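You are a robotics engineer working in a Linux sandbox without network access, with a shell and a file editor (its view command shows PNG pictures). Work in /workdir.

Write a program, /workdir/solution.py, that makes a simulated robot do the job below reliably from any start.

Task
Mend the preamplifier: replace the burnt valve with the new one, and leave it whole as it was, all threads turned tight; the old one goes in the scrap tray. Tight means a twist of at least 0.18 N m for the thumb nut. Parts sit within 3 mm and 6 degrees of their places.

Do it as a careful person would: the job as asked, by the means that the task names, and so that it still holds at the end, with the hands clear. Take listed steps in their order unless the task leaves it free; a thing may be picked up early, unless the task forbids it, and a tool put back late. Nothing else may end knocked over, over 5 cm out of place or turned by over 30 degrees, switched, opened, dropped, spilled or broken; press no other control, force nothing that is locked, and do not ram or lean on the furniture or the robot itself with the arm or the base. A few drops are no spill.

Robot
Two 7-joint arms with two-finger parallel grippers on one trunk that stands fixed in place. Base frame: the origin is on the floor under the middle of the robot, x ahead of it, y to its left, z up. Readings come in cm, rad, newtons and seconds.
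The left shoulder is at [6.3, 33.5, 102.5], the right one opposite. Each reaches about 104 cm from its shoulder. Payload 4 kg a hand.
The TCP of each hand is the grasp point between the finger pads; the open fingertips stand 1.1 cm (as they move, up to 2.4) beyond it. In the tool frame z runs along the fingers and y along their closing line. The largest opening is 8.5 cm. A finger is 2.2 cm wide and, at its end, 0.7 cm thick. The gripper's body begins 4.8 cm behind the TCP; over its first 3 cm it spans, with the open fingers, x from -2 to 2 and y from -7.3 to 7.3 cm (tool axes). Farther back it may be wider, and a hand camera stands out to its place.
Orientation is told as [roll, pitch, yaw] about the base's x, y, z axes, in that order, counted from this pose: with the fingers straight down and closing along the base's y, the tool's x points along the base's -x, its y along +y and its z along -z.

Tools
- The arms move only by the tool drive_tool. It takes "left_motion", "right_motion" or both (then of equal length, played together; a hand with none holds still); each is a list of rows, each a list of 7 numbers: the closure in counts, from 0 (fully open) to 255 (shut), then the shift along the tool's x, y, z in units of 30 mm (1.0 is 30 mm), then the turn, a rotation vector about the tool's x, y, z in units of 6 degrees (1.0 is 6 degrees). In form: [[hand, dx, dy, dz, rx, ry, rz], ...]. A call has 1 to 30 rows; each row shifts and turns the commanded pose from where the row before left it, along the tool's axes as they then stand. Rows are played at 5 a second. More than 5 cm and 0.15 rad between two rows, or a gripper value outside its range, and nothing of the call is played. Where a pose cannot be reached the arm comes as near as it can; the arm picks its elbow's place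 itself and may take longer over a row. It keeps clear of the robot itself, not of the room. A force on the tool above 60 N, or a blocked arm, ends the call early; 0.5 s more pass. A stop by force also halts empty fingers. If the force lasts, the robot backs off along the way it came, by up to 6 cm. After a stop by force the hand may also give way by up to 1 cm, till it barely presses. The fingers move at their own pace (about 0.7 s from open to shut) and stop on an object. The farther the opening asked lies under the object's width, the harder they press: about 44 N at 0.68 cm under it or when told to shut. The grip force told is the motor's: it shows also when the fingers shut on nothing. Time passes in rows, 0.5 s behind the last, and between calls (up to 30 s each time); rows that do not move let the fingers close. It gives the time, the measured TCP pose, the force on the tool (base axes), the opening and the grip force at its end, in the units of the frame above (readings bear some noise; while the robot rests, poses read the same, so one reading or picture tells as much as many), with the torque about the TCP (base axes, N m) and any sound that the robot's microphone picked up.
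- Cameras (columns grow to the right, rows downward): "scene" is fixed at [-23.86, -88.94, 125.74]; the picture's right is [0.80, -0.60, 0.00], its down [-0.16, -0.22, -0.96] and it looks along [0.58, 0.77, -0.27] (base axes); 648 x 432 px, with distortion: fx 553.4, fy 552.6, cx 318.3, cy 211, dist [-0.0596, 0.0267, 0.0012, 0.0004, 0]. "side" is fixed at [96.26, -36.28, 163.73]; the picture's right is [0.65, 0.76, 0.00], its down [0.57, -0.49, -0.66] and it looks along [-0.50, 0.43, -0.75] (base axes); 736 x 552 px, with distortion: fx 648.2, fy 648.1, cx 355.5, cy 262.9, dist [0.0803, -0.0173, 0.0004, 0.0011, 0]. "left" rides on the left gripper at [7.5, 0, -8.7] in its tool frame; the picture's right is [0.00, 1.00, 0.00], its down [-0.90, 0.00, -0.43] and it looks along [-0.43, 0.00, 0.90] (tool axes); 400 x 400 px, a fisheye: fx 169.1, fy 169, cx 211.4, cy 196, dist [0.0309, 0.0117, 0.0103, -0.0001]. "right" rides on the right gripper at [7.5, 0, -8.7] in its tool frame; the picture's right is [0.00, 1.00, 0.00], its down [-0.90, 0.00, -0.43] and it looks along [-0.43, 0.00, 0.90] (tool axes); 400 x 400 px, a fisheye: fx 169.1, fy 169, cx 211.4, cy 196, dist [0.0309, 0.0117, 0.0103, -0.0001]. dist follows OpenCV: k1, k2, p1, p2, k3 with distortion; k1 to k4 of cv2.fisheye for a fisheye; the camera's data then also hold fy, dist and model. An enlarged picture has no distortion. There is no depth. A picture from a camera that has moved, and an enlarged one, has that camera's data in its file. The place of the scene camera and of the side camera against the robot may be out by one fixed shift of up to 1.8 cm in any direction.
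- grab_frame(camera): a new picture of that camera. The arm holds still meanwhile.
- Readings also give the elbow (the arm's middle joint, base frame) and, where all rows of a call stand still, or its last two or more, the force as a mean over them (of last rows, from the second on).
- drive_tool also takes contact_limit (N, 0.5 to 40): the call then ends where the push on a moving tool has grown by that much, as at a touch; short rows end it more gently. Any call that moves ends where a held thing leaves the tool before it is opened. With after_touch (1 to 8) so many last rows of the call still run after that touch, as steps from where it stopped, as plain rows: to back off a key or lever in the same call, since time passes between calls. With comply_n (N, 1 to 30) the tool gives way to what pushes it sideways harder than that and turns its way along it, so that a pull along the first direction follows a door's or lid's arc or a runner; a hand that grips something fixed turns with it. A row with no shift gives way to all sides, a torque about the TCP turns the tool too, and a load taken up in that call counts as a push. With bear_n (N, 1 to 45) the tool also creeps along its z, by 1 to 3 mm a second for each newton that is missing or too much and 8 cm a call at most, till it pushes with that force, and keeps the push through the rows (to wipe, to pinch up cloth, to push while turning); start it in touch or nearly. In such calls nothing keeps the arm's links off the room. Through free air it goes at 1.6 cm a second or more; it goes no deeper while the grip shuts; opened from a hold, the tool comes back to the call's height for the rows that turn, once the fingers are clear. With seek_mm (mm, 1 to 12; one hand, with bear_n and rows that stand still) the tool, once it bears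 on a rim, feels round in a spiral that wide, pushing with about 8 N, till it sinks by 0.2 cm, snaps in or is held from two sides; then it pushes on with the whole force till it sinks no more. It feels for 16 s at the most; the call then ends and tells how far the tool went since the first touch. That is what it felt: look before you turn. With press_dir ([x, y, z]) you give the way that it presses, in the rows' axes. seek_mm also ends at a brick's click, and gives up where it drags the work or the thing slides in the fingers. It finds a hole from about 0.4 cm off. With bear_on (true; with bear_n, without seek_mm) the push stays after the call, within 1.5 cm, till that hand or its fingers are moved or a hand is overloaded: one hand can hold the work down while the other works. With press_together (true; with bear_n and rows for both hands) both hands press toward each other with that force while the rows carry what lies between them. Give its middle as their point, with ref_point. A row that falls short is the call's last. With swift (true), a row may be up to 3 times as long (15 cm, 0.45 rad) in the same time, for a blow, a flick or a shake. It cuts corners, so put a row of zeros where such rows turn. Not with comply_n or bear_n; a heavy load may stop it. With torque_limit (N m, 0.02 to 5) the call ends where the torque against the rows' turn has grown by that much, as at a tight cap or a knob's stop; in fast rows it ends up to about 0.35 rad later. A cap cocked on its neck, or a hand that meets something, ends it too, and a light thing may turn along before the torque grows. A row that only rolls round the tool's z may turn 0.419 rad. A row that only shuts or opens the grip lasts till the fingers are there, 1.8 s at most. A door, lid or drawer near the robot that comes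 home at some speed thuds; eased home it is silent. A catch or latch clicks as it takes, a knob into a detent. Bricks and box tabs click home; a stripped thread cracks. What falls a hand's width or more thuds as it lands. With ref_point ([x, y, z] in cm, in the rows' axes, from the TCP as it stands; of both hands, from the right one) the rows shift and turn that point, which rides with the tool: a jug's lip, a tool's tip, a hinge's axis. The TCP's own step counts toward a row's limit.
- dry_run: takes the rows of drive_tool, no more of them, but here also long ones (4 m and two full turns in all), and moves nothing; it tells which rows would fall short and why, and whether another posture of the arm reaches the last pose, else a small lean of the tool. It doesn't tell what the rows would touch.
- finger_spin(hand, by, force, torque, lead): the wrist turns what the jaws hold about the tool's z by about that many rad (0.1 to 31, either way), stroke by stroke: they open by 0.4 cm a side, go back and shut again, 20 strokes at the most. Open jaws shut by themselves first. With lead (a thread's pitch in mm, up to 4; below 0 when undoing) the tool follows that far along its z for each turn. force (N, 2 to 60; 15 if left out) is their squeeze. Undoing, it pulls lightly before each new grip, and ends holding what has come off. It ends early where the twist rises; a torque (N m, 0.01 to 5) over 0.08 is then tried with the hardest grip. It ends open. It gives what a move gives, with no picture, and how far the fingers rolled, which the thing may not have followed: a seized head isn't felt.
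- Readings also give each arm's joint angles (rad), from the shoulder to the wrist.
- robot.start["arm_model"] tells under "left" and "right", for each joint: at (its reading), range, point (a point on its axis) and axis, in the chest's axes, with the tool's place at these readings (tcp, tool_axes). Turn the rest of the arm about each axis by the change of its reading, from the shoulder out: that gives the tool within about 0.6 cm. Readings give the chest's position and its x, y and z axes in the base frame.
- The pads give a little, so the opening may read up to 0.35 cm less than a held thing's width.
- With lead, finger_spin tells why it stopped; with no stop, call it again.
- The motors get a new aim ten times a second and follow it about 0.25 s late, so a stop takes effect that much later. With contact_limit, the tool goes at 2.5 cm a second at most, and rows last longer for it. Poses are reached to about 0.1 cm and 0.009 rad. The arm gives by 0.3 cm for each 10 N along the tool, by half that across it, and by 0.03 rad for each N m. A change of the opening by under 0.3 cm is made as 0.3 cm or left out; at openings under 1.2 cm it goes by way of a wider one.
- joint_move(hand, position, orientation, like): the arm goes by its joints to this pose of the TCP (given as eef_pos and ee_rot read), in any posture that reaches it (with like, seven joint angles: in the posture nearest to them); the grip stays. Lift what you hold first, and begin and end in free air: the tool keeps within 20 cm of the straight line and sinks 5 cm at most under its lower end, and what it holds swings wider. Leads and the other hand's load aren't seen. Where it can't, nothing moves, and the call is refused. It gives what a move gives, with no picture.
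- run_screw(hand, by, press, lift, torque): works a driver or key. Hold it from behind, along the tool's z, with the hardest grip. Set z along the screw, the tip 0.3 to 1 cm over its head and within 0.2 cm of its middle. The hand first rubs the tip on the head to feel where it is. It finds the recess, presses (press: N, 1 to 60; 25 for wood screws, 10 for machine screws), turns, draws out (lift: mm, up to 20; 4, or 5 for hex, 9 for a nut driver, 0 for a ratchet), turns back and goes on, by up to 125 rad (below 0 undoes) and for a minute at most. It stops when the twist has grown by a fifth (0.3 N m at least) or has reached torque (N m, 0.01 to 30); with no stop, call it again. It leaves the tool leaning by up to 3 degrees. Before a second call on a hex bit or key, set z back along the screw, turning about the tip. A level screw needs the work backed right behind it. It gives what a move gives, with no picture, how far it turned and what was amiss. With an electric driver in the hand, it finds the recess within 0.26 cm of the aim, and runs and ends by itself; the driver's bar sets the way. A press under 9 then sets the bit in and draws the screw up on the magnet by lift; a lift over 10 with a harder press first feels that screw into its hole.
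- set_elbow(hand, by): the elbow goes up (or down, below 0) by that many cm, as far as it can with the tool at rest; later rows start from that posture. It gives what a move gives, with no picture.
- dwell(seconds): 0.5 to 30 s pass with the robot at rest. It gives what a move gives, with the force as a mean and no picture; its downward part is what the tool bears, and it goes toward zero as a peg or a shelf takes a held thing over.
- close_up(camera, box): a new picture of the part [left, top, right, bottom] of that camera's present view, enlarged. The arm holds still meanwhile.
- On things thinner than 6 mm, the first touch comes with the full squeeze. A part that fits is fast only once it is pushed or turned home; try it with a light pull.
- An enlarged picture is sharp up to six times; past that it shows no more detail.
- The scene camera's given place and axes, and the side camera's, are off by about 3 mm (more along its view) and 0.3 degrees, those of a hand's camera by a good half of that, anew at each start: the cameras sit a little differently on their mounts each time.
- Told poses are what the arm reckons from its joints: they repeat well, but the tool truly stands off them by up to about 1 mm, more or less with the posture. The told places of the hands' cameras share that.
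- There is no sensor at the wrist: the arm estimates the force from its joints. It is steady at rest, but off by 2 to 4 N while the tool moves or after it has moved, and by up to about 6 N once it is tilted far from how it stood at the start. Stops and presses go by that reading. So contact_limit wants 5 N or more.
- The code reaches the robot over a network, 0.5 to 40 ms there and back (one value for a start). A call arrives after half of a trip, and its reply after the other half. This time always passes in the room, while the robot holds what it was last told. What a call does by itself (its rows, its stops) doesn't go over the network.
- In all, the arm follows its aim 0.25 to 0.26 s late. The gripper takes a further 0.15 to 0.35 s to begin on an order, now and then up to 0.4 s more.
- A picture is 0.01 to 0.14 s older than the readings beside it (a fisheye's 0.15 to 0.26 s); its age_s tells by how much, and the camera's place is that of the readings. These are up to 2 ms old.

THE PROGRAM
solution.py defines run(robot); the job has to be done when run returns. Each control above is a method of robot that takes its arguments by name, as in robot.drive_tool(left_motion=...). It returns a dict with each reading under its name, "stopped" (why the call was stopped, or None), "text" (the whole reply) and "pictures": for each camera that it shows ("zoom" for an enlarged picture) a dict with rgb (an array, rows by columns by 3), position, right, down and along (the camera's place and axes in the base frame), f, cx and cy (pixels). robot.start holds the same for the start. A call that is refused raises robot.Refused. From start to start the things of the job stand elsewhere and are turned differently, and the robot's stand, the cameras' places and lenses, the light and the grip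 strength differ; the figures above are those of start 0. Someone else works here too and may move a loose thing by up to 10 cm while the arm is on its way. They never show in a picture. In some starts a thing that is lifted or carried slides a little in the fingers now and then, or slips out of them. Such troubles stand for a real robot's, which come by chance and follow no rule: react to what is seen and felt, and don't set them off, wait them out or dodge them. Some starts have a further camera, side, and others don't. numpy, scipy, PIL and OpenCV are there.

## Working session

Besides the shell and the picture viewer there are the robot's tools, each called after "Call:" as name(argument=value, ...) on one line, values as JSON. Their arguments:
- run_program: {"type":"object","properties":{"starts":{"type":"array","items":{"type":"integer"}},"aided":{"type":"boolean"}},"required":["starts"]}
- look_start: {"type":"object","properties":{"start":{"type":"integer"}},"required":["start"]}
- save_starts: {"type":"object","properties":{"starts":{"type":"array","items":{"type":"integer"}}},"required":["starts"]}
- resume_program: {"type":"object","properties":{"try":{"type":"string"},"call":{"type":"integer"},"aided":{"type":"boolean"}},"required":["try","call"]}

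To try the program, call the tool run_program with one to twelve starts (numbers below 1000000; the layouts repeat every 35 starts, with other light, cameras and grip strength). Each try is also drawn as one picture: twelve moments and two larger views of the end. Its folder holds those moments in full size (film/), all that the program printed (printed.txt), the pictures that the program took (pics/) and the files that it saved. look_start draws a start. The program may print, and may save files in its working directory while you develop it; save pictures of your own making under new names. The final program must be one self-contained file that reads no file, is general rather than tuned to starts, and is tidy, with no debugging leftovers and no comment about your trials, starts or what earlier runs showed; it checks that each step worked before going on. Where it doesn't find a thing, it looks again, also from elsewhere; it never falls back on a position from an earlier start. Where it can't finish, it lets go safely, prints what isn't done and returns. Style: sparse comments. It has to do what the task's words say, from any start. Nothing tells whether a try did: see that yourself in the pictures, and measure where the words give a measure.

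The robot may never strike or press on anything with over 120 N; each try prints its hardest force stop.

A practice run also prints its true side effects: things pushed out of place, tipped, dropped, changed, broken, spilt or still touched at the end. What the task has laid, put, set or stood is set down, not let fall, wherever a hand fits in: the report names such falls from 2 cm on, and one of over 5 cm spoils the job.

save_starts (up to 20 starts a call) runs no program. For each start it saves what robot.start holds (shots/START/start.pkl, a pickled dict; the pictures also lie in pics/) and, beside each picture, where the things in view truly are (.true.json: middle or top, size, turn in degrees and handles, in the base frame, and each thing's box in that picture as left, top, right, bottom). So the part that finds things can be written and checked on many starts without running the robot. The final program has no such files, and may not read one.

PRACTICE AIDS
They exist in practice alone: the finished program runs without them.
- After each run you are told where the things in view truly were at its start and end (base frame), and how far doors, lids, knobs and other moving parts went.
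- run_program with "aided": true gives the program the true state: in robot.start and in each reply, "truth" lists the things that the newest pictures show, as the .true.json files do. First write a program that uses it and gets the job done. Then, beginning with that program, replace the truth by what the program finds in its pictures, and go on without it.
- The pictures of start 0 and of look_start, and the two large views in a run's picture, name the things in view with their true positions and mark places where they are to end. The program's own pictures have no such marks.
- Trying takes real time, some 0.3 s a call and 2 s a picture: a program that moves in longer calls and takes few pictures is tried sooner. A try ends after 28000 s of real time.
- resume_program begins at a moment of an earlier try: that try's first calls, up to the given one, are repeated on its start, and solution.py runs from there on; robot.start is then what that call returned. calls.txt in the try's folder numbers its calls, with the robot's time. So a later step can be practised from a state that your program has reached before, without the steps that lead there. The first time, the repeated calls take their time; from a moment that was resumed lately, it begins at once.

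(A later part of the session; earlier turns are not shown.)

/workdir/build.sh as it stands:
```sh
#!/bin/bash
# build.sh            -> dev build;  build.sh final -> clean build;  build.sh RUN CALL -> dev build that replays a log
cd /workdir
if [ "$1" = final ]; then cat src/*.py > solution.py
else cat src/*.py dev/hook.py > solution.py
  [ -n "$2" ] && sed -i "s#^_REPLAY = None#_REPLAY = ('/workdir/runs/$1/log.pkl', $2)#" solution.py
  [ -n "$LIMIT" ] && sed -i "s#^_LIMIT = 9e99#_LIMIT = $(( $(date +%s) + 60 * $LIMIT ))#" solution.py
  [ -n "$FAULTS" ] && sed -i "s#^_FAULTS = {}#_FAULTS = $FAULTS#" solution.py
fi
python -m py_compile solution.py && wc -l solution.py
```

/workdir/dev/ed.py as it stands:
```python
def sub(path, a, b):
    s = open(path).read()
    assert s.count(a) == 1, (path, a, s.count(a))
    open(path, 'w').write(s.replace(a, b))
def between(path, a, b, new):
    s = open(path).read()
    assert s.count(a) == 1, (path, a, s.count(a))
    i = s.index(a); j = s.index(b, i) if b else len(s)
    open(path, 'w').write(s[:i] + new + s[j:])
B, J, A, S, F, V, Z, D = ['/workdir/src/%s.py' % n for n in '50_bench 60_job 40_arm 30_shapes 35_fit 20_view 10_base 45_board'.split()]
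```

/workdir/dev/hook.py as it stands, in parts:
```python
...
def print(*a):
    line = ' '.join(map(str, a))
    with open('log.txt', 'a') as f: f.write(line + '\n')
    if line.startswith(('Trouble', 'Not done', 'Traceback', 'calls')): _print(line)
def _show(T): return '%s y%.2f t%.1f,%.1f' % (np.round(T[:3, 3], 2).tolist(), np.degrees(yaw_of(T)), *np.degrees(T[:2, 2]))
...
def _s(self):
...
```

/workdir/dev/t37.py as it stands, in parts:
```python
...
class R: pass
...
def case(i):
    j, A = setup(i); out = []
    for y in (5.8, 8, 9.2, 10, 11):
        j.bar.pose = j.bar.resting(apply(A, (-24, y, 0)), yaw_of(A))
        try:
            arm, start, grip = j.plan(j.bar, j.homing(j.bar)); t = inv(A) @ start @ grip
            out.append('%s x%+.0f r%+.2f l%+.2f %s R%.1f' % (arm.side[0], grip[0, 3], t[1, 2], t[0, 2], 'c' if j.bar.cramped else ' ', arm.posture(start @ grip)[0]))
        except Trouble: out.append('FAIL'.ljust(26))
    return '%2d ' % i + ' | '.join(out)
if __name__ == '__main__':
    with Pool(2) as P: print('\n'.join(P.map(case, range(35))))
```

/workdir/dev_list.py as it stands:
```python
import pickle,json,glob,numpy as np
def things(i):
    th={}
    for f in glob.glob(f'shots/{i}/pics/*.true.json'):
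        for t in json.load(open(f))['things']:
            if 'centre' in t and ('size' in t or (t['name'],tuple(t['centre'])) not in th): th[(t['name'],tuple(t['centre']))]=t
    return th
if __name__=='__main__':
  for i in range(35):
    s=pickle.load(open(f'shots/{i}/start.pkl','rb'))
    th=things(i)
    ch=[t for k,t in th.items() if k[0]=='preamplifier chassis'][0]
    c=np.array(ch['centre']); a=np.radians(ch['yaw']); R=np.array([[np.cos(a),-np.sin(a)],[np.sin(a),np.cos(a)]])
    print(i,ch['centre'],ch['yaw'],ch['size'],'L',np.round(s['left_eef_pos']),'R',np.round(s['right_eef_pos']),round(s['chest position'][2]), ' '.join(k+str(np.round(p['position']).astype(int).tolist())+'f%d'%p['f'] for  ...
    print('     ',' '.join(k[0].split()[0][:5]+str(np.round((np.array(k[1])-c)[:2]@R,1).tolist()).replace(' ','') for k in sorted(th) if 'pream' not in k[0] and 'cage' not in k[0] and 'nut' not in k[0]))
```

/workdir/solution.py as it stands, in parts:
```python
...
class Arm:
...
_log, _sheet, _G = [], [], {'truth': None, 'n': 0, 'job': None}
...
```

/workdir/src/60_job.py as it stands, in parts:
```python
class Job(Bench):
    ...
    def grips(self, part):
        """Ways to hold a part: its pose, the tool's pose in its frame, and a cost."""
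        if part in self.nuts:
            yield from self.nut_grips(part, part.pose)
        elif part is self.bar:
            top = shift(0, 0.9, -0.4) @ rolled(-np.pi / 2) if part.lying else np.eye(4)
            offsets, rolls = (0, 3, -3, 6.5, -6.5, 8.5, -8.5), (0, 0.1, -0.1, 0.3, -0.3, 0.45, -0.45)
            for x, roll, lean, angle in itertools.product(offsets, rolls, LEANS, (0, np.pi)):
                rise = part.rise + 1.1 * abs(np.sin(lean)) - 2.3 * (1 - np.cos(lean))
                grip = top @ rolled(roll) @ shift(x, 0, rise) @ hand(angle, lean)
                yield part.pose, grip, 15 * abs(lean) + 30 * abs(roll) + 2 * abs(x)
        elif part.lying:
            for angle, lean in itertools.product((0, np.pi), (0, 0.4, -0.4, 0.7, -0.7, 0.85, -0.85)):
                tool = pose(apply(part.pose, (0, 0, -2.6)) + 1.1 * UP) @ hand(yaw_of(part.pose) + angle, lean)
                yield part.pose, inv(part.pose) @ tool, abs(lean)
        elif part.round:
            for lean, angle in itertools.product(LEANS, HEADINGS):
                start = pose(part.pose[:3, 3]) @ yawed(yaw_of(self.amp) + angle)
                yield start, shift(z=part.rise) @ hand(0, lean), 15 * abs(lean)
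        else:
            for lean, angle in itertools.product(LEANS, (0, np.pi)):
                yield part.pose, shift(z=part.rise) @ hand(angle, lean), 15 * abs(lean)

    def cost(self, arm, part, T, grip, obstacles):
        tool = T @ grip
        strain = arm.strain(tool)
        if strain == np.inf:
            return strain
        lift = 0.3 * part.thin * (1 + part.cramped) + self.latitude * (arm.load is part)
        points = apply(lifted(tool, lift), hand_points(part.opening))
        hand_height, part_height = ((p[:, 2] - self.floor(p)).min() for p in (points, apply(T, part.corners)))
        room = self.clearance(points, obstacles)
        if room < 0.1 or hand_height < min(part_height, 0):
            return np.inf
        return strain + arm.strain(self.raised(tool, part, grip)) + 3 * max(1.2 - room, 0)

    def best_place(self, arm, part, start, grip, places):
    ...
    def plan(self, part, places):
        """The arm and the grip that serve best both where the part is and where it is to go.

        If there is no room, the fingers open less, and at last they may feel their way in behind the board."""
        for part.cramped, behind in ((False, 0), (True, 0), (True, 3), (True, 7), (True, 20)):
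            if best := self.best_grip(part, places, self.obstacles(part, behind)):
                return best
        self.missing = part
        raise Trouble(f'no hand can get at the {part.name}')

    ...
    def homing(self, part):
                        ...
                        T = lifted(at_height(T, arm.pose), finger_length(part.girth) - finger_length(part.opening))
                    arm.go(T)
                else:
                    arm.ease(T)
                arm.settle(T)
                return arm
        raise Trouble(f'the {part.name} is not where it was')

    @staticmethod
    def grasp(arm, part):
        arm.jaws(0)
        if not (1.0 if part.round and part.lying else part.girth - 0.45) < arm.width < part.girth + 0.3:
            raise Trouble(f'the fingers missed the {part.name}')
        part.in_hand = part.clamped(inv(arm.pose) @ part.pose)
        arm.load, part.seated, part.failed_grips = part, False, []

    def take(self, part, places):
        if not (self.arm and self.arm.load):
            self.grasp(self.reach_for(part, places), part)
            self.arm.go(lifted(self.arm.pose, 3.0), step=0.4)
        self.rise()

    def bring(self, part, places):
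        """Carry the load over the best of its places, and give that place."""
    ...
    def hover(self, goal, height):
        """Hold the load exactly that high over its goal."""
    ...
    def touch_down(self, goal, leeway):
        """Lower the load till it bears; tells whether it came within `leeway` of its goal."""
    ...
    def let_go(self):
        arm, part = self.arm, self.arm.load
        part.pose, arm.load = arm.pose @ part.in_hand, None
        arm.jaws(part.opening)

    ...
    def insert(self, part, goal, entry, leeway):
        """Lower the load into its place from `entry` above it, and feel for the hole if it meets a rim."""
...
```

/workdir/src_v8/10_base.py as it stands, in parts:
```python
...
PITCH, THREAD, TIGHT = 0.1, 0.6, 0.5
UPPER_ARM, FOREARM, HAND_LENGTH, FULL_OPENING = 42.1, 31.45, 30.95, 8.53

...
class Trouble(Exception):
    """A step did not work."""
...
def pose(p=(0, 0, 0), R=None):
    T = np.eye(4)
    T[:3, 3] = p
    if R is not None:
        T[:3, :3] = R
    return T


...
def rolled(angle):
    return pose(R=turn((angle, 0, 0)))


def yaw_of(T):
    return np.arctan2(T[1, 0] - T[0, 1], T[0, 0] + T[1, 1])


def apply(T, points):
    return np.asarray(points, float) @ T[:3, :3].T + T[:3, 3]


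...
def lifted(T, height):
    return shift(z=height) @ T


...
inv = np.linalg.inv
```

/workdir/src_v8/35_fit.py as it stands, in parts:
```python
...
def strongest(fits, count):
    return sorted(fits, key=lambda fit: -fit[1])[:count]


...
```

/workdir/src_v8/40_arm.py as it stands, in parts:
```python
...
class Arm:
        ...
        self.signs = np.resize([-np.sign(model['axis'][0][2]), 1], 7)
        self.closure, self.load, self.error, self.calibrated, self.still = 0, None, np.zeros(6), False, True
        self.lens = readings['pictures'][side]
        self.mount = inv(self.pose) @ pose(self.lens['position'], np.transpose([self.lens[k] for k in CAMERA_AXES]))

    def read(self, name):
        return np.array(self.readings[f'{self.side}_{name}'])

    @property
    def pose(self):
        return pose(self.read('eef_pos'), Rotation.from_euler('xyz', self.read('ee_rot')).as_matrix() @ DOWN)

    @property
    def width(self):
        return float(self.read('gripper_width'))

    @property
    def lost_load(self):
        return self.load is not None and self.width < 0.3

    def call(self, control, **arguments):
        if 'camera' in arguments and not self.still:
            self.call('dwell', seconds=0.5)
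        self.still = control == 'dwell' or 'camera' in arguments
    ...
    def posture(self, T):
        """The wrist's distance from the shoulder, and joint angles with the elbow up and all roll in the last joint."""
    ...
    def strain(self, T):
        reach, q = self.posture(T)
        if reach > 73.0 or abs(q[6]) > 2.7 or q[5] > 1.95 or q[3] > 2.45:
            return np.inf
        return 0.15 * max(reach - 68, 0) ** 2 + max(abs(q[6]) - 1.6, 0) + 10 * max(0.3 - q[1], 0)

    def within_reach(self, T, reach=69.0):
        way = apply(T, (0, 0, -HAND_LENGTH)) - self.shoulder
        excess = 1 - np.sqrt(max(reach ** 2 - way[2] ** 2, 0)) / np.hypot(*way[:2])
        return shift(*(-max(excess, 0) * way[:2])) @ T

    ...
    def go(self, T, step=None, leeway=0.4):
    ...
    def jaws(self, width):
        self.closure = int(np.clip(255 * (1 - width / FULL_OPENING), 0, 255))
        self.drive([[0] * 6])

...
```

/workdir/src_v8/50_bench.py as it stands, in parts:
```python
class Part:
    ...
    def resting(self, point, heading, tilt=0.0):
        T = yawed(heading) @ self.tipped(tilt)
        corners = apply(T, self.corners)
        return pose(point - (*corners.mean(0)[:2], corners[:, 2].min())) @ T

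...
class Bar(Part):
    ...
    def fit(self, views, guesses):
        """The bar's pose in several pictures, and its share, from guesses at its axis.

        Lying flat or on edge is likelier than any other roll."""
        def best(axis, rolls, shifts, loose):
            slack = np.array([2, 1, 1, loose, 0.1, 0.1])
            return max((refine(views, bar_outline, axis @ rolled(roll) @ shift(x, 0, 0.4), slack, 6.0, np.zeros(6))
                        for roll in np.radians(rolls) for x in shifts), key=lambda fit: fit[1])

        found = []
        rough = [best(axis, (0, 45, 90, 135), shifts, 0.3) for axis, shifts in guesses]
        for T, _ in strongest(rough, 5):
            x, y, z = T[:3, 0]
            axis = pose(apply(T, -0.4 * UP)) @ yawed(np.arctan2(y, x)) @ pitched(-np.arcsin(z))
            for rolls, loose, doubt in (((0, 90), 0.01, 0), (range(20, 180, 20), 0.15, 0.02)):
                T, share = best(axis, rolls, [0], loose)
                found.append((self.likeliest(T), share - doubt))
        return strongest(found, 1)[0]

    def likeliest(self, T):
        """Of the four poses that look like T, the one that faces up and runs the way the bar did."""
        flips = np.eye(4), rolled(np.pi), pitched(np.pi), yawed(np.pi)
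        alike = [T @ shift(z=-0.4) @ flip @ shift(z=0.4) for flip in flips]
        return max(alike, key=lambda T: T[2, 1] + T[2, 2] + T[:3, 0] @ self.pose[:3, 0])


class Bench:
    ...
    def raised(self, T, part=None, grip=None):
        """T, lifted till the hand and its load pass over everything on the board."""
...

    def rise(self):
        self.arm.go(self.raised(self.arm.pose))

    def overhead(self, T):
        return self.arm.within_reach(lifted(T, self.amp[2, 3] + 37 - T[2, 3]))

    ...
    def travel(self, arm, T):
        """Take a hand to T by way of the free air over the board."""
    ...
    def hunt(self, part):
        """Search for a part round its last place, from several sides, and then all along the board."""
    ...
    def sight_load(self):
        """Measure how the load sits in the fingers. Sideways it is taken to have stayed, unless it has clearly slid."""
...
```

```bash
cd /workdir && ls runs/051_start821/fit_05[5-9]*; python - <<'EOF'
from PIL import Image
import glob
fs=sorted(glob.glob('/workdir/runs/051_start821/fit_05[5-9]*'))[:4]
W=Image.new('RGB',(1400,700))
for i,f in enumerate([f for f in fs if '0562' in f]+fs[-1:]): W.paste(Image.open(f).resize((700,700)),(700*i,0))
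W.save('/workdir/dev/v.png')
EOF
sed -n 556,580p runs/051_start821/log.txt | grep -v "^   #" | cut -c1-220
```

```text
runs/051_start821/fit_0556.jpg
runs/051_start821/fit_0562.jpg
runs/051_start821/fit_0589.jpg
runs/051_start821/fit_0593.jpg
runs/051_start821/fit_0594_126.jpg
  fit #589 bar_sightings:_b [39.48, 80.43, 77.92] y-47.13 t-0.0,0.0 share [0.93, 0.93, 0.76] moved [0.11, -0.3, 0.19] y-0.39 t-0.0,0.0 | clamp bar err[-0.12, 0.13, 0.22] tilt0
  fit #589 bar_sightings:_b [48.86, 78.28, 78.65] y-45.48 t-0.0,-0.0 share [0.87, 0.81, 0.75] moved [8.11, 5.45, 0.01] y1.26 t-0.0,-0.0 | clamp bar err[9.26, -2.02, 0.95] tilt0
  fit #589 bar_sightings:_b [39.62, 80.31, 77.98] y-47.23 t0.0,-0.0 share [0.96, 0.96, 0.73] moved [0.29, -0.28, 0.24] y-0.49 t0.0,0.0 | clamp bar err[0.02, 0.01, 0.28] tilt0
  fit #589 bar_sightings:_b [49.69, 77.51, 78.63] y-44.84 t-0.0,-0.0 share [0.67, 0.67, 0.65] moved [9.23, 5.53, -0.0] y1.90 t0.0,-0.0 | clamp bar err[10.09, -2.79, 0.93] tilt0
  fit #589 bar_sightings:_b [39.5, 80.4, 77.92] y-47.40 t0.0,-0.0 share [0.94, 0.94, 0.7] moved [0.14, -0.31, 0.19] y-0.66 t0.0,-0.0 | clamp bar err[-0.1, 0.1, 0.22] tilt0
  fit #589 bar_sightings:_b [39.92, 62.72, 78.63] y43.92 t0.0,0.0 share [0.59, 0.55, 0.54] moved [13.31, -11.72, 0.0] y90.65 t-0.0,0.0 | thumb nut err[3.42, -8.48, 0.13] tilt0
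  fit #593 bar_sightings:_b [39.57, 80.33, 77.9] y-47.14 t0.0,-0.0 share [0.99, 0.99] moved [0.06, -0.01, -0.1] y0.06 t0.0,-0.0 | clamp bar err[-0.03, 0.03, 0.2] tilt0
  BAR #593 [-23.87, 9.7, 0.67] y-0.41 t-0.3,0.0 pitch 0 ([-23.8, 9.7, 0.4], 0)
  fit #594 sight:hunt [39.57, 80.34, 77.88] y-47.13 t0.0,-0.0 share [1.0, 1.0] moved [-0.0, 0.0, -0.12] y0.01 t0.0,-0.0 | clamp bar err[-0.03, 0.04, 0.18] tilt0
Done: exp.
```

View /workdir/dev/v.png

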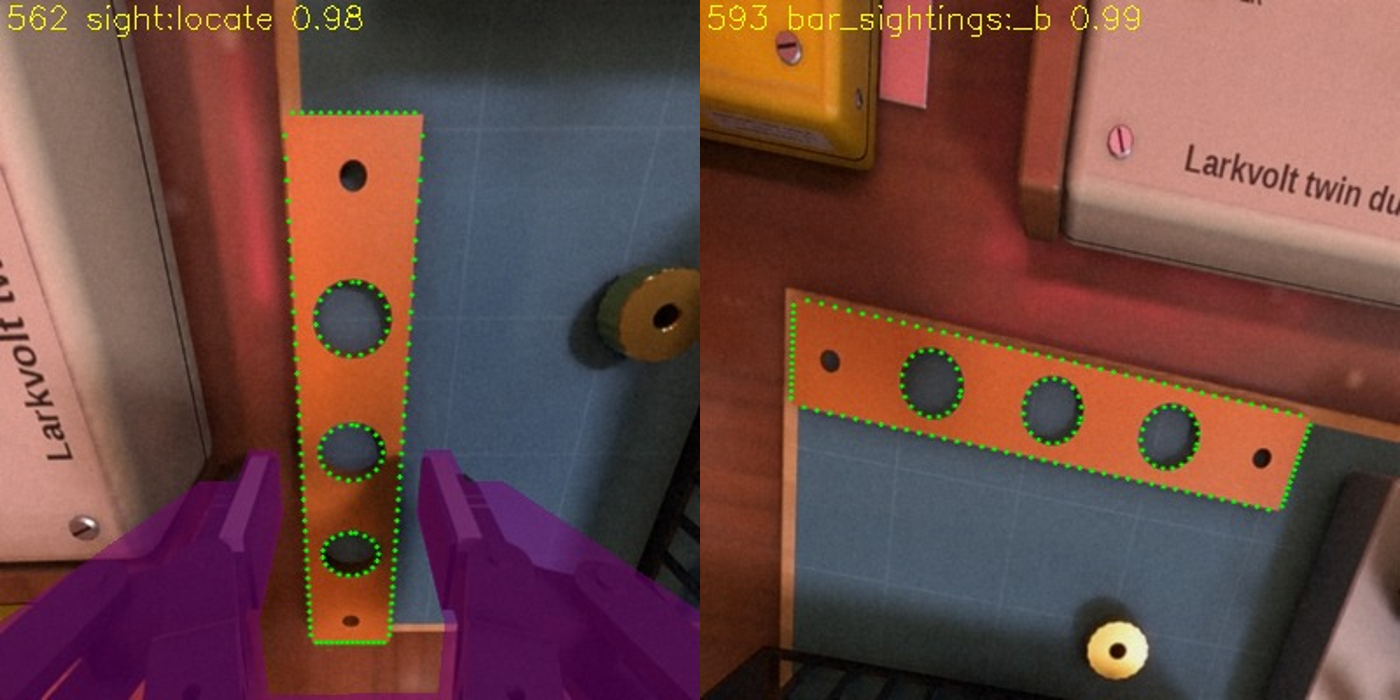

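```bash
cd /workdir && cat > /tmp/e2.py <<'EOF'
exec(open('dev/ed.py').read())
# nearly flat bars are flat
sub(B, """                T, share = best(axis, rolls, [0], loose)
                found.append((self.likeliest(T), share - doubt))
        return strongest(found, 1)[0]
""", """                T, share = best(axis, rolls, [0], loose)
                if not doubt or abs(T[2, 1]) > 0.15:
                    found.append((self.likeliest(T), share - doubt))
        return strongest(found, 1)[0]
""")
sub(J, """            offsets, rolls = (0, 3, -3, 6.5, -6.5, 8.5, -8.5), (0, 0.1, -0.1, 0.3, -0.3, 0.45, -0.45)
""", """            offsets = 0, 3, -3, 6.5, -6.5, 8.5, -8.5
            rolls = (0, 0.1, -0.1) + (0.3, -0.3, 0.45, -0.45) * (not part.flat)
""")
sub(B, """    @property
    def girth(self):
        return self.size[2 if self.lying else 1]
""", """    @property
    def flat(self):
        return abs(self.pose[2, 1]) < 0.15

    @property
    def girth(self):
        return self.size[2 if self.lying else 1]
""")
sub(J, """        for part.cramped, behind in ((False, 0), (True, 0), (True, 3), (True, 7), (True, 20)):
""", """        for part.cramped, behind in ((False, 0), *((True, behind) for behind in (0, 0.5, 1, 1.5, 2, 3, 7, 20))):
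""")
between(J, """    @staticmethod
    def grasp(arm, part):""", """        part.in_hand = part.clamped""", """    @staticmethod
    def grasp(arm, part):
        \"\"\"Shut the fingers; on a wide part in two goes, so that a miss does not shove it away.\"\"\"
        for width in (part.girth - 0.8, 0) if part.girth > 3 else (0,):
            arm.jaws(width)
            if not (1.0 if part.round and part.lying else part.girth - 0.45) < arm.width < part.girth + 0.3:
                raise Trouble(f'the fingers missed the {part.name}')
""")
# draw the raised hand in
sub(B, """    def rise(self):
        self.arm.go(self.raised(self.arm.pose))
""", """    def rise(self, T=None):
        \"\"\"Go up over T, or over where the hand is, as nearly as the arm reaches.\"\"\"
        self.arm.go(self.arm.within_reach(self.raised(self.arm.pose if T is None else T), FULL_REACH))
""")
sub(B, """            self.rise()
            arm.go(self.raised(T))
""", """            self.rise()
            self.rise(T)
""")
sub(J, """        return strain + arm.strain(self.raised(tool, part, grip)) + 3 * max(1.2 - room, 0)
""", """        above = min(arm.strain(self.raised(tool, part, grip)), 30 + arm.strain(lifted(tool, 3.0)))
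        return strain + above + 3 * max(1.2 - room, 0)
""")
sub(A, "reach > 73.0 or", "reach > FULL_REACH or")
sub(Z, """UPPER_ARM, FOREARM, HAND_LENGTH, FULL_OPENING = 42.1, 31.45, 30.95, 8.53""", """UPPER_ARM, FOREARM, FULL_REACH, HAND_LENGTH, FULL_OPENING = 42.1, 31.45, 73.0, 30.95, 8.53""")
EOF
python /tmp/e2.py && grep -n "raised(" src/*.py
```

```text
src/50_bench.py:209:    def raised(self, T, part=None, grip=None):
src/50_bench.py:220:        self.arm.go(self.arm.within_reach(self.raised(self.arm.pose if T is None else T), FULL_REACH))
src/50_bench.py:246:        (arm.go if self.raised(T)[2, 3] < T[2, 3] + 0.5 else arm.ease)(T)
src/50_bench.py:257:        T = self.raised(T)
src/60_job.py:25:    def can_be_raised(self, nut, T, obstacles):
src/60_job.py:66:        above = min(arm.strain(self.raised(tool, part, grip)), 30 + arm.strain(lifted(tool, 3.0)))
src/60_job.py:108:                    dead_end = part.round and tilt > 0 and not self.can_be_raised(part, place, obstacles)
src/60_job.py:172:        self.travel(arm, self.raised(goal @ inv(part.in_hand)))
src/60_job.py:399:            self.travel(arm, self.raised(pose(spot[:3, 3], start[:3, :3]) @ inv(part.in_hand)))
```

```bash
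cd /workdir && cat > /tmp/e3.py <<'EOF'
exec(open('dev/ed.py').read())
between(B, "    def rise(self, T=None):", "    def overhead(self, T):", """    def over(self, T):
        \"\"\"The raised pose, drawn in if the arm does not reach it.\"\"\"
        return self.arm.within_reach(self.raised(T), FULL_REACH)

    def rise(self):
        self.arm.go(self.over(self.arm.pose))

""")
sub(B, "            self.rise(T)\n", "            arm.go(self.over(T))\n")
sub(J, "self.travel(arm, self.raised(goal @ inv(part.in_hand)))", "self.travel(arm, self.over(goal @ inv(part.in_hand)))")
sub(J, "self.travel(arm, self.raised(pose(spot", "self.travel(arm, self.over(pose(spot")
EOF
python /tmp/e3.py && sed -i 's/for y in (5.8, 8, 9.2, 10, 11):/for y in (5.8, 8.5, 9.2, 10, 10.5):/; s/P.map(case, range(35))/P.map(case, [int(a) for a in sys.argv[2:]] or range(35))/' dev/t37.py && time python dev/t37.py src 16 18 3 6 14 22; python - <<'EOF'
import json,glob,numpy as np,sys
sys.path.insert(0,'/workdir')
import os; os.chdir('/workdir')
from dev_list import things
for i in range(35):
    T=things(i); ch=[t for k,t in T.items() if k[0]=='preamplifier chassis'][0]
    a=np.radians(ch['yaw']); R=np.array([[np.cos(a),np.sin(a)],[-np.sin(a),np.cos(a)]])
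    out=[]
    for k,t in T.items():
        p=R@(np.array(t['centre'][:2])-ch['centre'][:2])+(0,1.9)
        if p[1]>12 and p[1]<30 and 'size' in t and -50<p[0]<40 and max(t['size'][:2])>4: out.append('%s x%.0f y%.1f s%s top%.1f'%(k[0][:14],p[0],p[1],t['size'],t['foot_top_z'][1]-76.9))
    if i<6: print(i,out)
EOF
```

```text
16 l x+0 r+0.00 l+0.00   R55.0 | l x+0 r+0.10 l-0.00   R54.4 | l x+0 r+0.00 l+0.00 c R58.3 | l x+0 r+0.10 l-0.00 c R55.9 | l x+0 r+0.10 l-0.00 c R56.4
18 l x+0 r-0.00 l-0.10   R69.2 | l x+0 r+0.10 l+0.00   R68.9 | l x+0 r+0.10 l-0.10 c R69.4 | l x+0 r+0.10 l+0.00 c R70.4 | l x+0 r+0.10 l+0.00 c R70.9
 3 r x+0 r+0.00 l-0.20   R67.1 | r x+0 r+0.10 l-0.20   R66.7 | r x+0 r+0.10 l-0.20 c R67.2 | r x+0 r+0.10 l-0.20 c R67.8 | r x+0 r+0.10 l-0.30 c R66.3
 6 l x+0 r+0.00 l+0.00   R66.8 | l x+0 r+0.10 l-0.00   R66.3 | l x+0 r+0.10 l-0.00 c R67.0 | l x+0 r+0.10 l-0.00 c R67.8 | l x+0 r+0.10 l-0.00 c R68.3
14 l x+0 r+0.00 l+0.20   R65.2 | l x+0 r+0.10 l+0.20   R64.7 | l x+0 r+0.10 l+0.20 c R65.4 | l x+0 r+0.10 l+0.20 c R66.2 | l x+0 r+0.10 l+0.20 c R66.7
22 l x+0 r-0.00 l+0.20   R66.7 | l x+0 r+0.10 l+0.20   R66.3 | l x+0 r+0.10 l+0.20 c R66.9 | l x+0 r+0.10 l+0.30 c R67.6 | l x+0 r+0.10 l+0.30 c R68.0
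0 []
1 []
2 []
3 []
4 []
5 []
real	0m21.484s
user	0m35.709s
sys	0m1.535s
```

```bash
cd /workdir && cat > dev/exp_back.py <<'EOF'

def _exp_steps(self):
    for st in _s(self):
        if st[0] == 'put back the clamp bar': break
        yield st
    bar = self.bar
    def trial(x, y, yaw):
        self.take(bar, self.homing(bar)); arm = self.arm; self.sight_load()
        print('Trouble EXP ok', bar.cramped, arm.width, _show(bar.in_hand), _show(inv(self.amp) @ arm.pose @ bar.in_hand), '->', x, y)
        goal = bar.resting(apply(self.board, (x, y, 0)), yaw_of(self.board) + yaw)
        if arm.posture(goal @ inv(bar.in_hand))[0] > 72.5 or y > 9.5: goal = goal @ rolled(max(0.1 - (inv(self.amp) @ goal @ inv(bar.in_hand))[1, 2], 0))
        self.hover(goal, 1.5); self.touch_down(goal, 0.5); self.let_go(); bar.pose = bar.resting(apply(self.board, (x, y, 0)), yaw_of(self.board) + yaw); self.rise()
        self.hunt(bar)
    for a in ((-24, 9.2, 0), (-23.5, 10, 0), (-22, 10.2, 0.02)):
        yield 'exp', trial, *a
    yield 'put back the clamp bar', self.refit, bar
Job.steps = _exp_steps
_run2 = run
def run(robot):
    global _REPLAY
    _REPLAY = ('/workdir/runs/050_start821/log.pkl', 347) if robot.start['left_eef_pos'][1] > 45 else ('/workdir/runs/050_start823/log.pkl', CALL823)
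    _run2(robot)
EOF
grep -n "Done: plug" -B2 runs/050_start823/log.txt | cut -c1-100; grep -n "Done: plug" -B5 runs/050_start823/log.txt | grep drive | tail -1 | cut -c1-100
```

```text
350-  fit #378 sight:locate [68.24, 10.71, 88.82] y-91.15 t0.0,0.0 share [0.81, 0.81, 0.61] moved [0
351-  LOC #378 new valve True [68.24, 10.73, 88.85] y-91.15 t0.0,0.0 by [-0.04, 0.03, 0.0] valve err
352:Done: plug in the new valve.
349-   #376 l drive n1  p[68.2, 10.75, 92.28] w4.64 F[-0.3, -1.7, 0.7] q[0.2, 1.0, -0.2, 0.8, 0.1, 1
```

```bash
cd /workdir && sed -i 's/CALL823/378/' dev/exp_back.py && cat >> dev/exp_back.py <<'EOF'
_jaws = Arm.jaws
def _j(self, width):
    import sys
    if _G['n'] < _REPLAY[1] and sys._getframe(1).f_code.co_name == 'grasp':
        return _jaws(self, 0) if self.closure < 255 else None
    _jaws(self, width)
Arm.jaws = _j
EOF
LIMIT=40 ./build.sh && cat dev/exp_back.py >> solution.py && python -m py_compile solution.py; sed -n 378p runs/050_start823/calls.txt
```

```text
1703 solution.py
378 815.6 s close_up
```

Call:
resume_program(try="050_start821", call=347, aided=true)

```text
start 821: the program ran to its end; ended at 1148 s after 255 calls; force stops 0; side effects: none; picture: runs/052_start821/film.png
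truly, at the start (base frame, cm): preamplifier chassis middle [50.2, 57.6, 84.1], turned -47.0 degrees; valve cage middle [48.8, 56.2, 85.4], turned -47.0 degrees; valve middle [45.7, 59.5, 85.0], turned -47.0 degrees; valve middle [48.8, 56.2, 85.0], turned -47.0 degrees; valve middle [65.5, 47.9, 80.9], turned -47.0 degrees; thumb nut middle [43.2, 62.2, 90.6], turned -47.0 degrees; thumb nut middle [54.4, 50.3, 90.6], turned -47.0 degrees; burnt valve middle [51.9, 53.0, 85.0], turned -47.0 degrees; scrap tray top [66.3, 35.4, 77.3], turned -47.0 degrees; preamplifier service board middle [50.2, 57.6, 77.1], turned -47.0 degrees; cassette deck stop button middle [62.2, 71.4, 82.6], slid to -0.0 (shut 0.0, open 0.2); cassette deck dub button middle [65.0, 68.6, 82.6], slid to -0.0 (shut 0.0, open 0.2)
truly, at the end (base frame, cm): preamplifier chassis middle [50.2, 57.6, 84.1], turned -47.0 degrees; clamp bar middle [48.8, 56.3, 89.0], turned -46.0 degrees; valve cage middle [28.8, 70.6, 81.4], turned -47.0 degrees; valve middle [45.7, 59.5, 85.0], turned -47.0 degrees; valve middle [48.8, 56.2, 85.0], turned -47.0 degrees; valve middle [51.9, 53.0, 85.0], turned -47.0 degrees; thumb nut middle [36.5, 71.2, 77.7], turned -136.0 degrees; thumb nut middle [57.3, 40.7, 77.7], turned 162.0 degrees; burnt valve middle [67.0, 35.1, 78.8], turned 114.0 degrees; scrap tray top [66.3, 35.4, 77.3], turned -47.0 degrees; scrap tray middle [66.3, 35.4, 78.4], turned -47.0 degrees; preamplifier service board middle [50.2, 57.6, 77.1], turned -47.0 degrees
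truly, parts that move: cassette deck stop button slides from 0 (shut) to 2 (open) mm: -0 at the start, -0 to -0 on the way, -0 at the end; cassette deck dub button slides from 0 (shut) to 2 (open) mm: -0 at the start, -0 to -0 on the way, -0 at the end; cassette deck input knob turns from 0 (shut) to 270 (open) degrees: 162 at the start, 162 to 162 on the way, 162 at the end; cassette deck forward button slides from 0 (shut) to 2 (open) mm: -0 at the start, -0 to -0 on the way, -0 at the end; cassette deck play button slides from 0 (shut) to 2 (open) mm: -0 at the start, -0 to -0 on the way, -0 at the end; cable tester test button slides from 0 (shut) to 2 (open) mm: -0 at the start, -0 to -0 on the way, -0 at the end; cassette deck rewind button slides from 0 (shut) to 2 (open) mm: -0 at the start, -0 to -0 on the way, -0 at the end; play well lid turns from 0 (shut) to 100 (open) degrees: -0 at the start, -0 to -0 on the way, -0 at the end
Trouble EXP ok False 3.44 [0.14, -0.06, 1.71] y176.16 t0.2,-0.0 [-22.97, 8.62, 17.27] y-0.31 t-0.9,-5.6 -> -24 9.2
Trouble EXP ok True 3.39 [0.0, -0.05, 1.49] y160.25 t-0.0,0.0 [-24.02, 9.09, 17.22] y-0.05 t-0.7,0.3 -> -23.5 10
Trouble EXP ok True 3.44 [0.05, -0.06, 1.72] y178.69 t0.6,-0.0 [-23.53, 10.03, 17.14] y0.15 t-0.4,-5.8 -> -22 10.2
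calls 603 real 467 began 01:17:39
```

Call:
resume_program(try="050_start823", call=378, aided=true)

```text
start 823: the program ran to its end; ended at 1134 s after 230 calls; force stops 0; side effects: none; picture: runs/053_start823/film.png
truly, at the start (base frame, cm): preamplifier chassis middle [70.2, 15.1, 84.1], turned -91.0 degrees; valve cage middle [68.3, 15.1, 85.4], turned -91.0 degrees; valve middle [68.3, 19.6, 85.0], turned -91.0 degrees; valve middle [68.3, 15.1, 85.0], turned -91.0 degrees; valve middle [74.4, -2.5, 80.9], turned -91.0 degrees; thumb nut middle [68.4, 23.3, 90.6], turned -91.0 degrees; thumb nut middle [68.1, 6.9, 90.6], turned -91.0 degrees; burnt valve middle [68.2, 10.6, 85.0], turned -91.0 degrees; scrap tray top [66.3, -12.1, 77.3], turned -91.0 degrees; scrap tray middle [66.3, -12.1, 78.4], turned -91.0 degrees
truly, at the end (base frame, cm): preamplifier chassis middle [70.2, 15.1, 84.1], turned -91.0 degrees; clamp bar middle [68.3, 15.2, 89.0], turned -91.0 degrees; valve cage middle [63.9, 39.4, 81.4], turned -91.0 degrees; valve middle [68.4, 19.6, 85.0], turned -91.0 degrees; valve middle [68.3, 15.1, 85.0], turned -91.0 degrees; valve middle [68.2, 10.6, 85.0], turned -151.0 degrees; thumb nut middle [69.9, 34.6, 77.7], turned -124.0 degrees; thumb nut middle [63.5, -1.8, 77.7], turned -150.0 degrees; burnt valve middle [66.5, -12.2, 78.8], turned 42.0 degrees; scrap tray top [66.3, -12.1, 77.3], turned -91.0 degrees
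truly, parts that move: cassette deck forward button slides from 0 (shut) to 2 (open) mm: -0 at the start, -0 to -0 on the way, -0 at the end; cassette deck stop button slides from 0 (shut) to 2 (open) mm: -0 at the start, -0 to -0 on the way, -0 at the end; cassette deck play button slides from 0 (shut) to 2 (open) mm: -0 at the start, -0 to -0 on the way, -0 at the end; cassette deck dub button slides from 0 (shut) to 2 (open) mm: -0 at the start, -0 to -0 on the way, -0 at the end; cassette deck rewind button slides from 0 (shut) to 2 (open) mm: -0 at the start, -0 to -0 on the way, -0 at the end; cassette deck input knob turns from 0 (shut) to 270 (open) degrees: 162 at the start, 162 to 162 on the way, 162 at the end; disc writer write button slides from 0 (shut) to 2 (open) mm: -0 at the start, -0 to -0 on the way, -0 at the end; cassette deck power switch turns from 0 (shut) to 50 (open) degrees: 0 at the start, 0 to 0 on the way, 0 at the end
Trouble EXP ok False 3.4 [0.18, -0.01, 1.47] y179.88 t-6.1,0.0 [-24.03, 5.48, 17.08] y0.64 t-0.4,-0.0 -> -24 9.2
Trouble EXP ok True 3.44 [-0.25, -0.0, 1.69] y0.17 t10.4,0.0 [-24.16, 9.09, 17.12] y0.58 t0.8,-5.6 -> -23.5 10
Trouble EXP ok True 3.44 [0.05, -0.07, 1.82] y178.45 t0.2,-0.0 [-23.25, 8.68, 17.1] y0.09 t-1.2,-5.7 -> -22 10.2
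calls 609 real 377 began 01:39:53
```

```bash
cd /workdir && ./build.sh final && awk 'length>120' solution.py; diff final_v8.py solution.py; cp solution.py final_v9.py; rm -rf src_v9; cp -r src src_v9
```

```text
1547 solution.py
16c16
< UPPER_ARM, FOREARM, HAND_LENGTH, FULL_OPENING = 42.1, 31.45, 30.95, 8.53
---
> UPPER_ARM, FOREARM, FULL_REACH, HAND_LENGTH, FULL_OPENING = 42.1, 31.45, 73.0, 30.95, 8.53
497c497
<         if reach > 73.0 or abs(q[6]) > 2.7 or q[5] > 1.95 or q[3] > 2.45:
---
>         if reach > FULL_REACH or abs(q[6]) > 2.7 or q[5] > 1.95 or q[3] > 2.45:
725a726,729
>     def flat(self):
>         return abs(self.pose[2, 1]) < 0.15
> 
>     @property
745c749,750
<                 found.append((self.likeliest(T), share - doubt))
---
>                 if not doubt or abs(T[2, 1]) > 0.15:
>                     found.append((self.likeliest(T), share - doubt))
838a844,847
>     def over(self, T):
>         """The raised pose, drawn in if the arm does not reach it."""
>         return self.arm.within_reach(self.raised(T), FULL_REACH)
> 
840c849
<         self.arm.go(self.raised(self.arm.pose))
---
>         self.arm.go(self.over(self.arm.pose))
865c874
<             arm.go(self.raised(T))
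---
>             arm.go(self.over(T))
1150c1159,1160
<             offsets, rolls = (0, 3, -3, 6.5, -6.5, 8.5, -8.5), (0, 0.1, -0.1, 0.3, -0.3, 0.45, -0.45)
---
>             offsets = 0, 3, -3, 6.5, -6.5, 8.5, -8.5
>             rolls = (0, 0.1, -0.1) + (0.3, -0.3, 0.45, -0.45) * (not part.flat)
1178c1188,1189
<         return strain + arm.strain(self.raised(tool, part, grip)) + 3 * max(1.2 - room, 0)
---
>         above = min(arm.strain(self.raised(tool, part, grip)), 30 + arm.strain(lifted(tool, 3.0)))
>         return strain + above + 3 * max(1.2 - room, 0)
1204c1215
<         for part.cramped, behind in ((False, 0), (True, 0), (True, 3), (True, 7), (True, 20)):
---
>         for part.cramped, behind in ((False, 0), *((True, behind) for behind in (0, 0.5, 1, 1.5, 2, 3, 7, 20))):
1252c1263,1264
<                         T = lifted(at_height(T, arm.pose), 0.3)
---
>                         arm.press(9)
>                         T = lifted(at_height(T, arm.pose), finger_length(part.girth) - finger_length(part.opening))
1262,1264c1274,1278
<         arm.jaws(0)
<         if not (1.0 if part.round and part.lying else part.girth - 0.45) < arm.width < part.girth + 0.3:
<             raise Trouble(f'the fingers missed the {part.name}')
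---
>         """Shut the fingers; on a wide part in two goes, so that a miss does not shove it away."""
>         for width in (part.girth - 0.8, 0) if part.girth > 3 else (0,):
>             arm.jaws(width)
>             if not (1.0 if part.round and part.lying else part.girth - 0.45) < arm.width < part.girth + 0.3:
>                 raise Trouble(f'the fingers missed the {part.name}')
1280c1294
<         self.travel(arm, self.raised(goal @ inv(part.in_hand)))
---
>         self.travel(arm, self.over(goal @ inv(part.in_hand)))
1507c1521
<             self.travel(arm, self.raised(pose(spot[:3, 3], start[:3, :3]) @ inv(part.in_hand)))
---
>             self.travel(arm, self.over(pose(spot[:3, 3], start[:3, :3]) @ inv(part.in_hand)))
```

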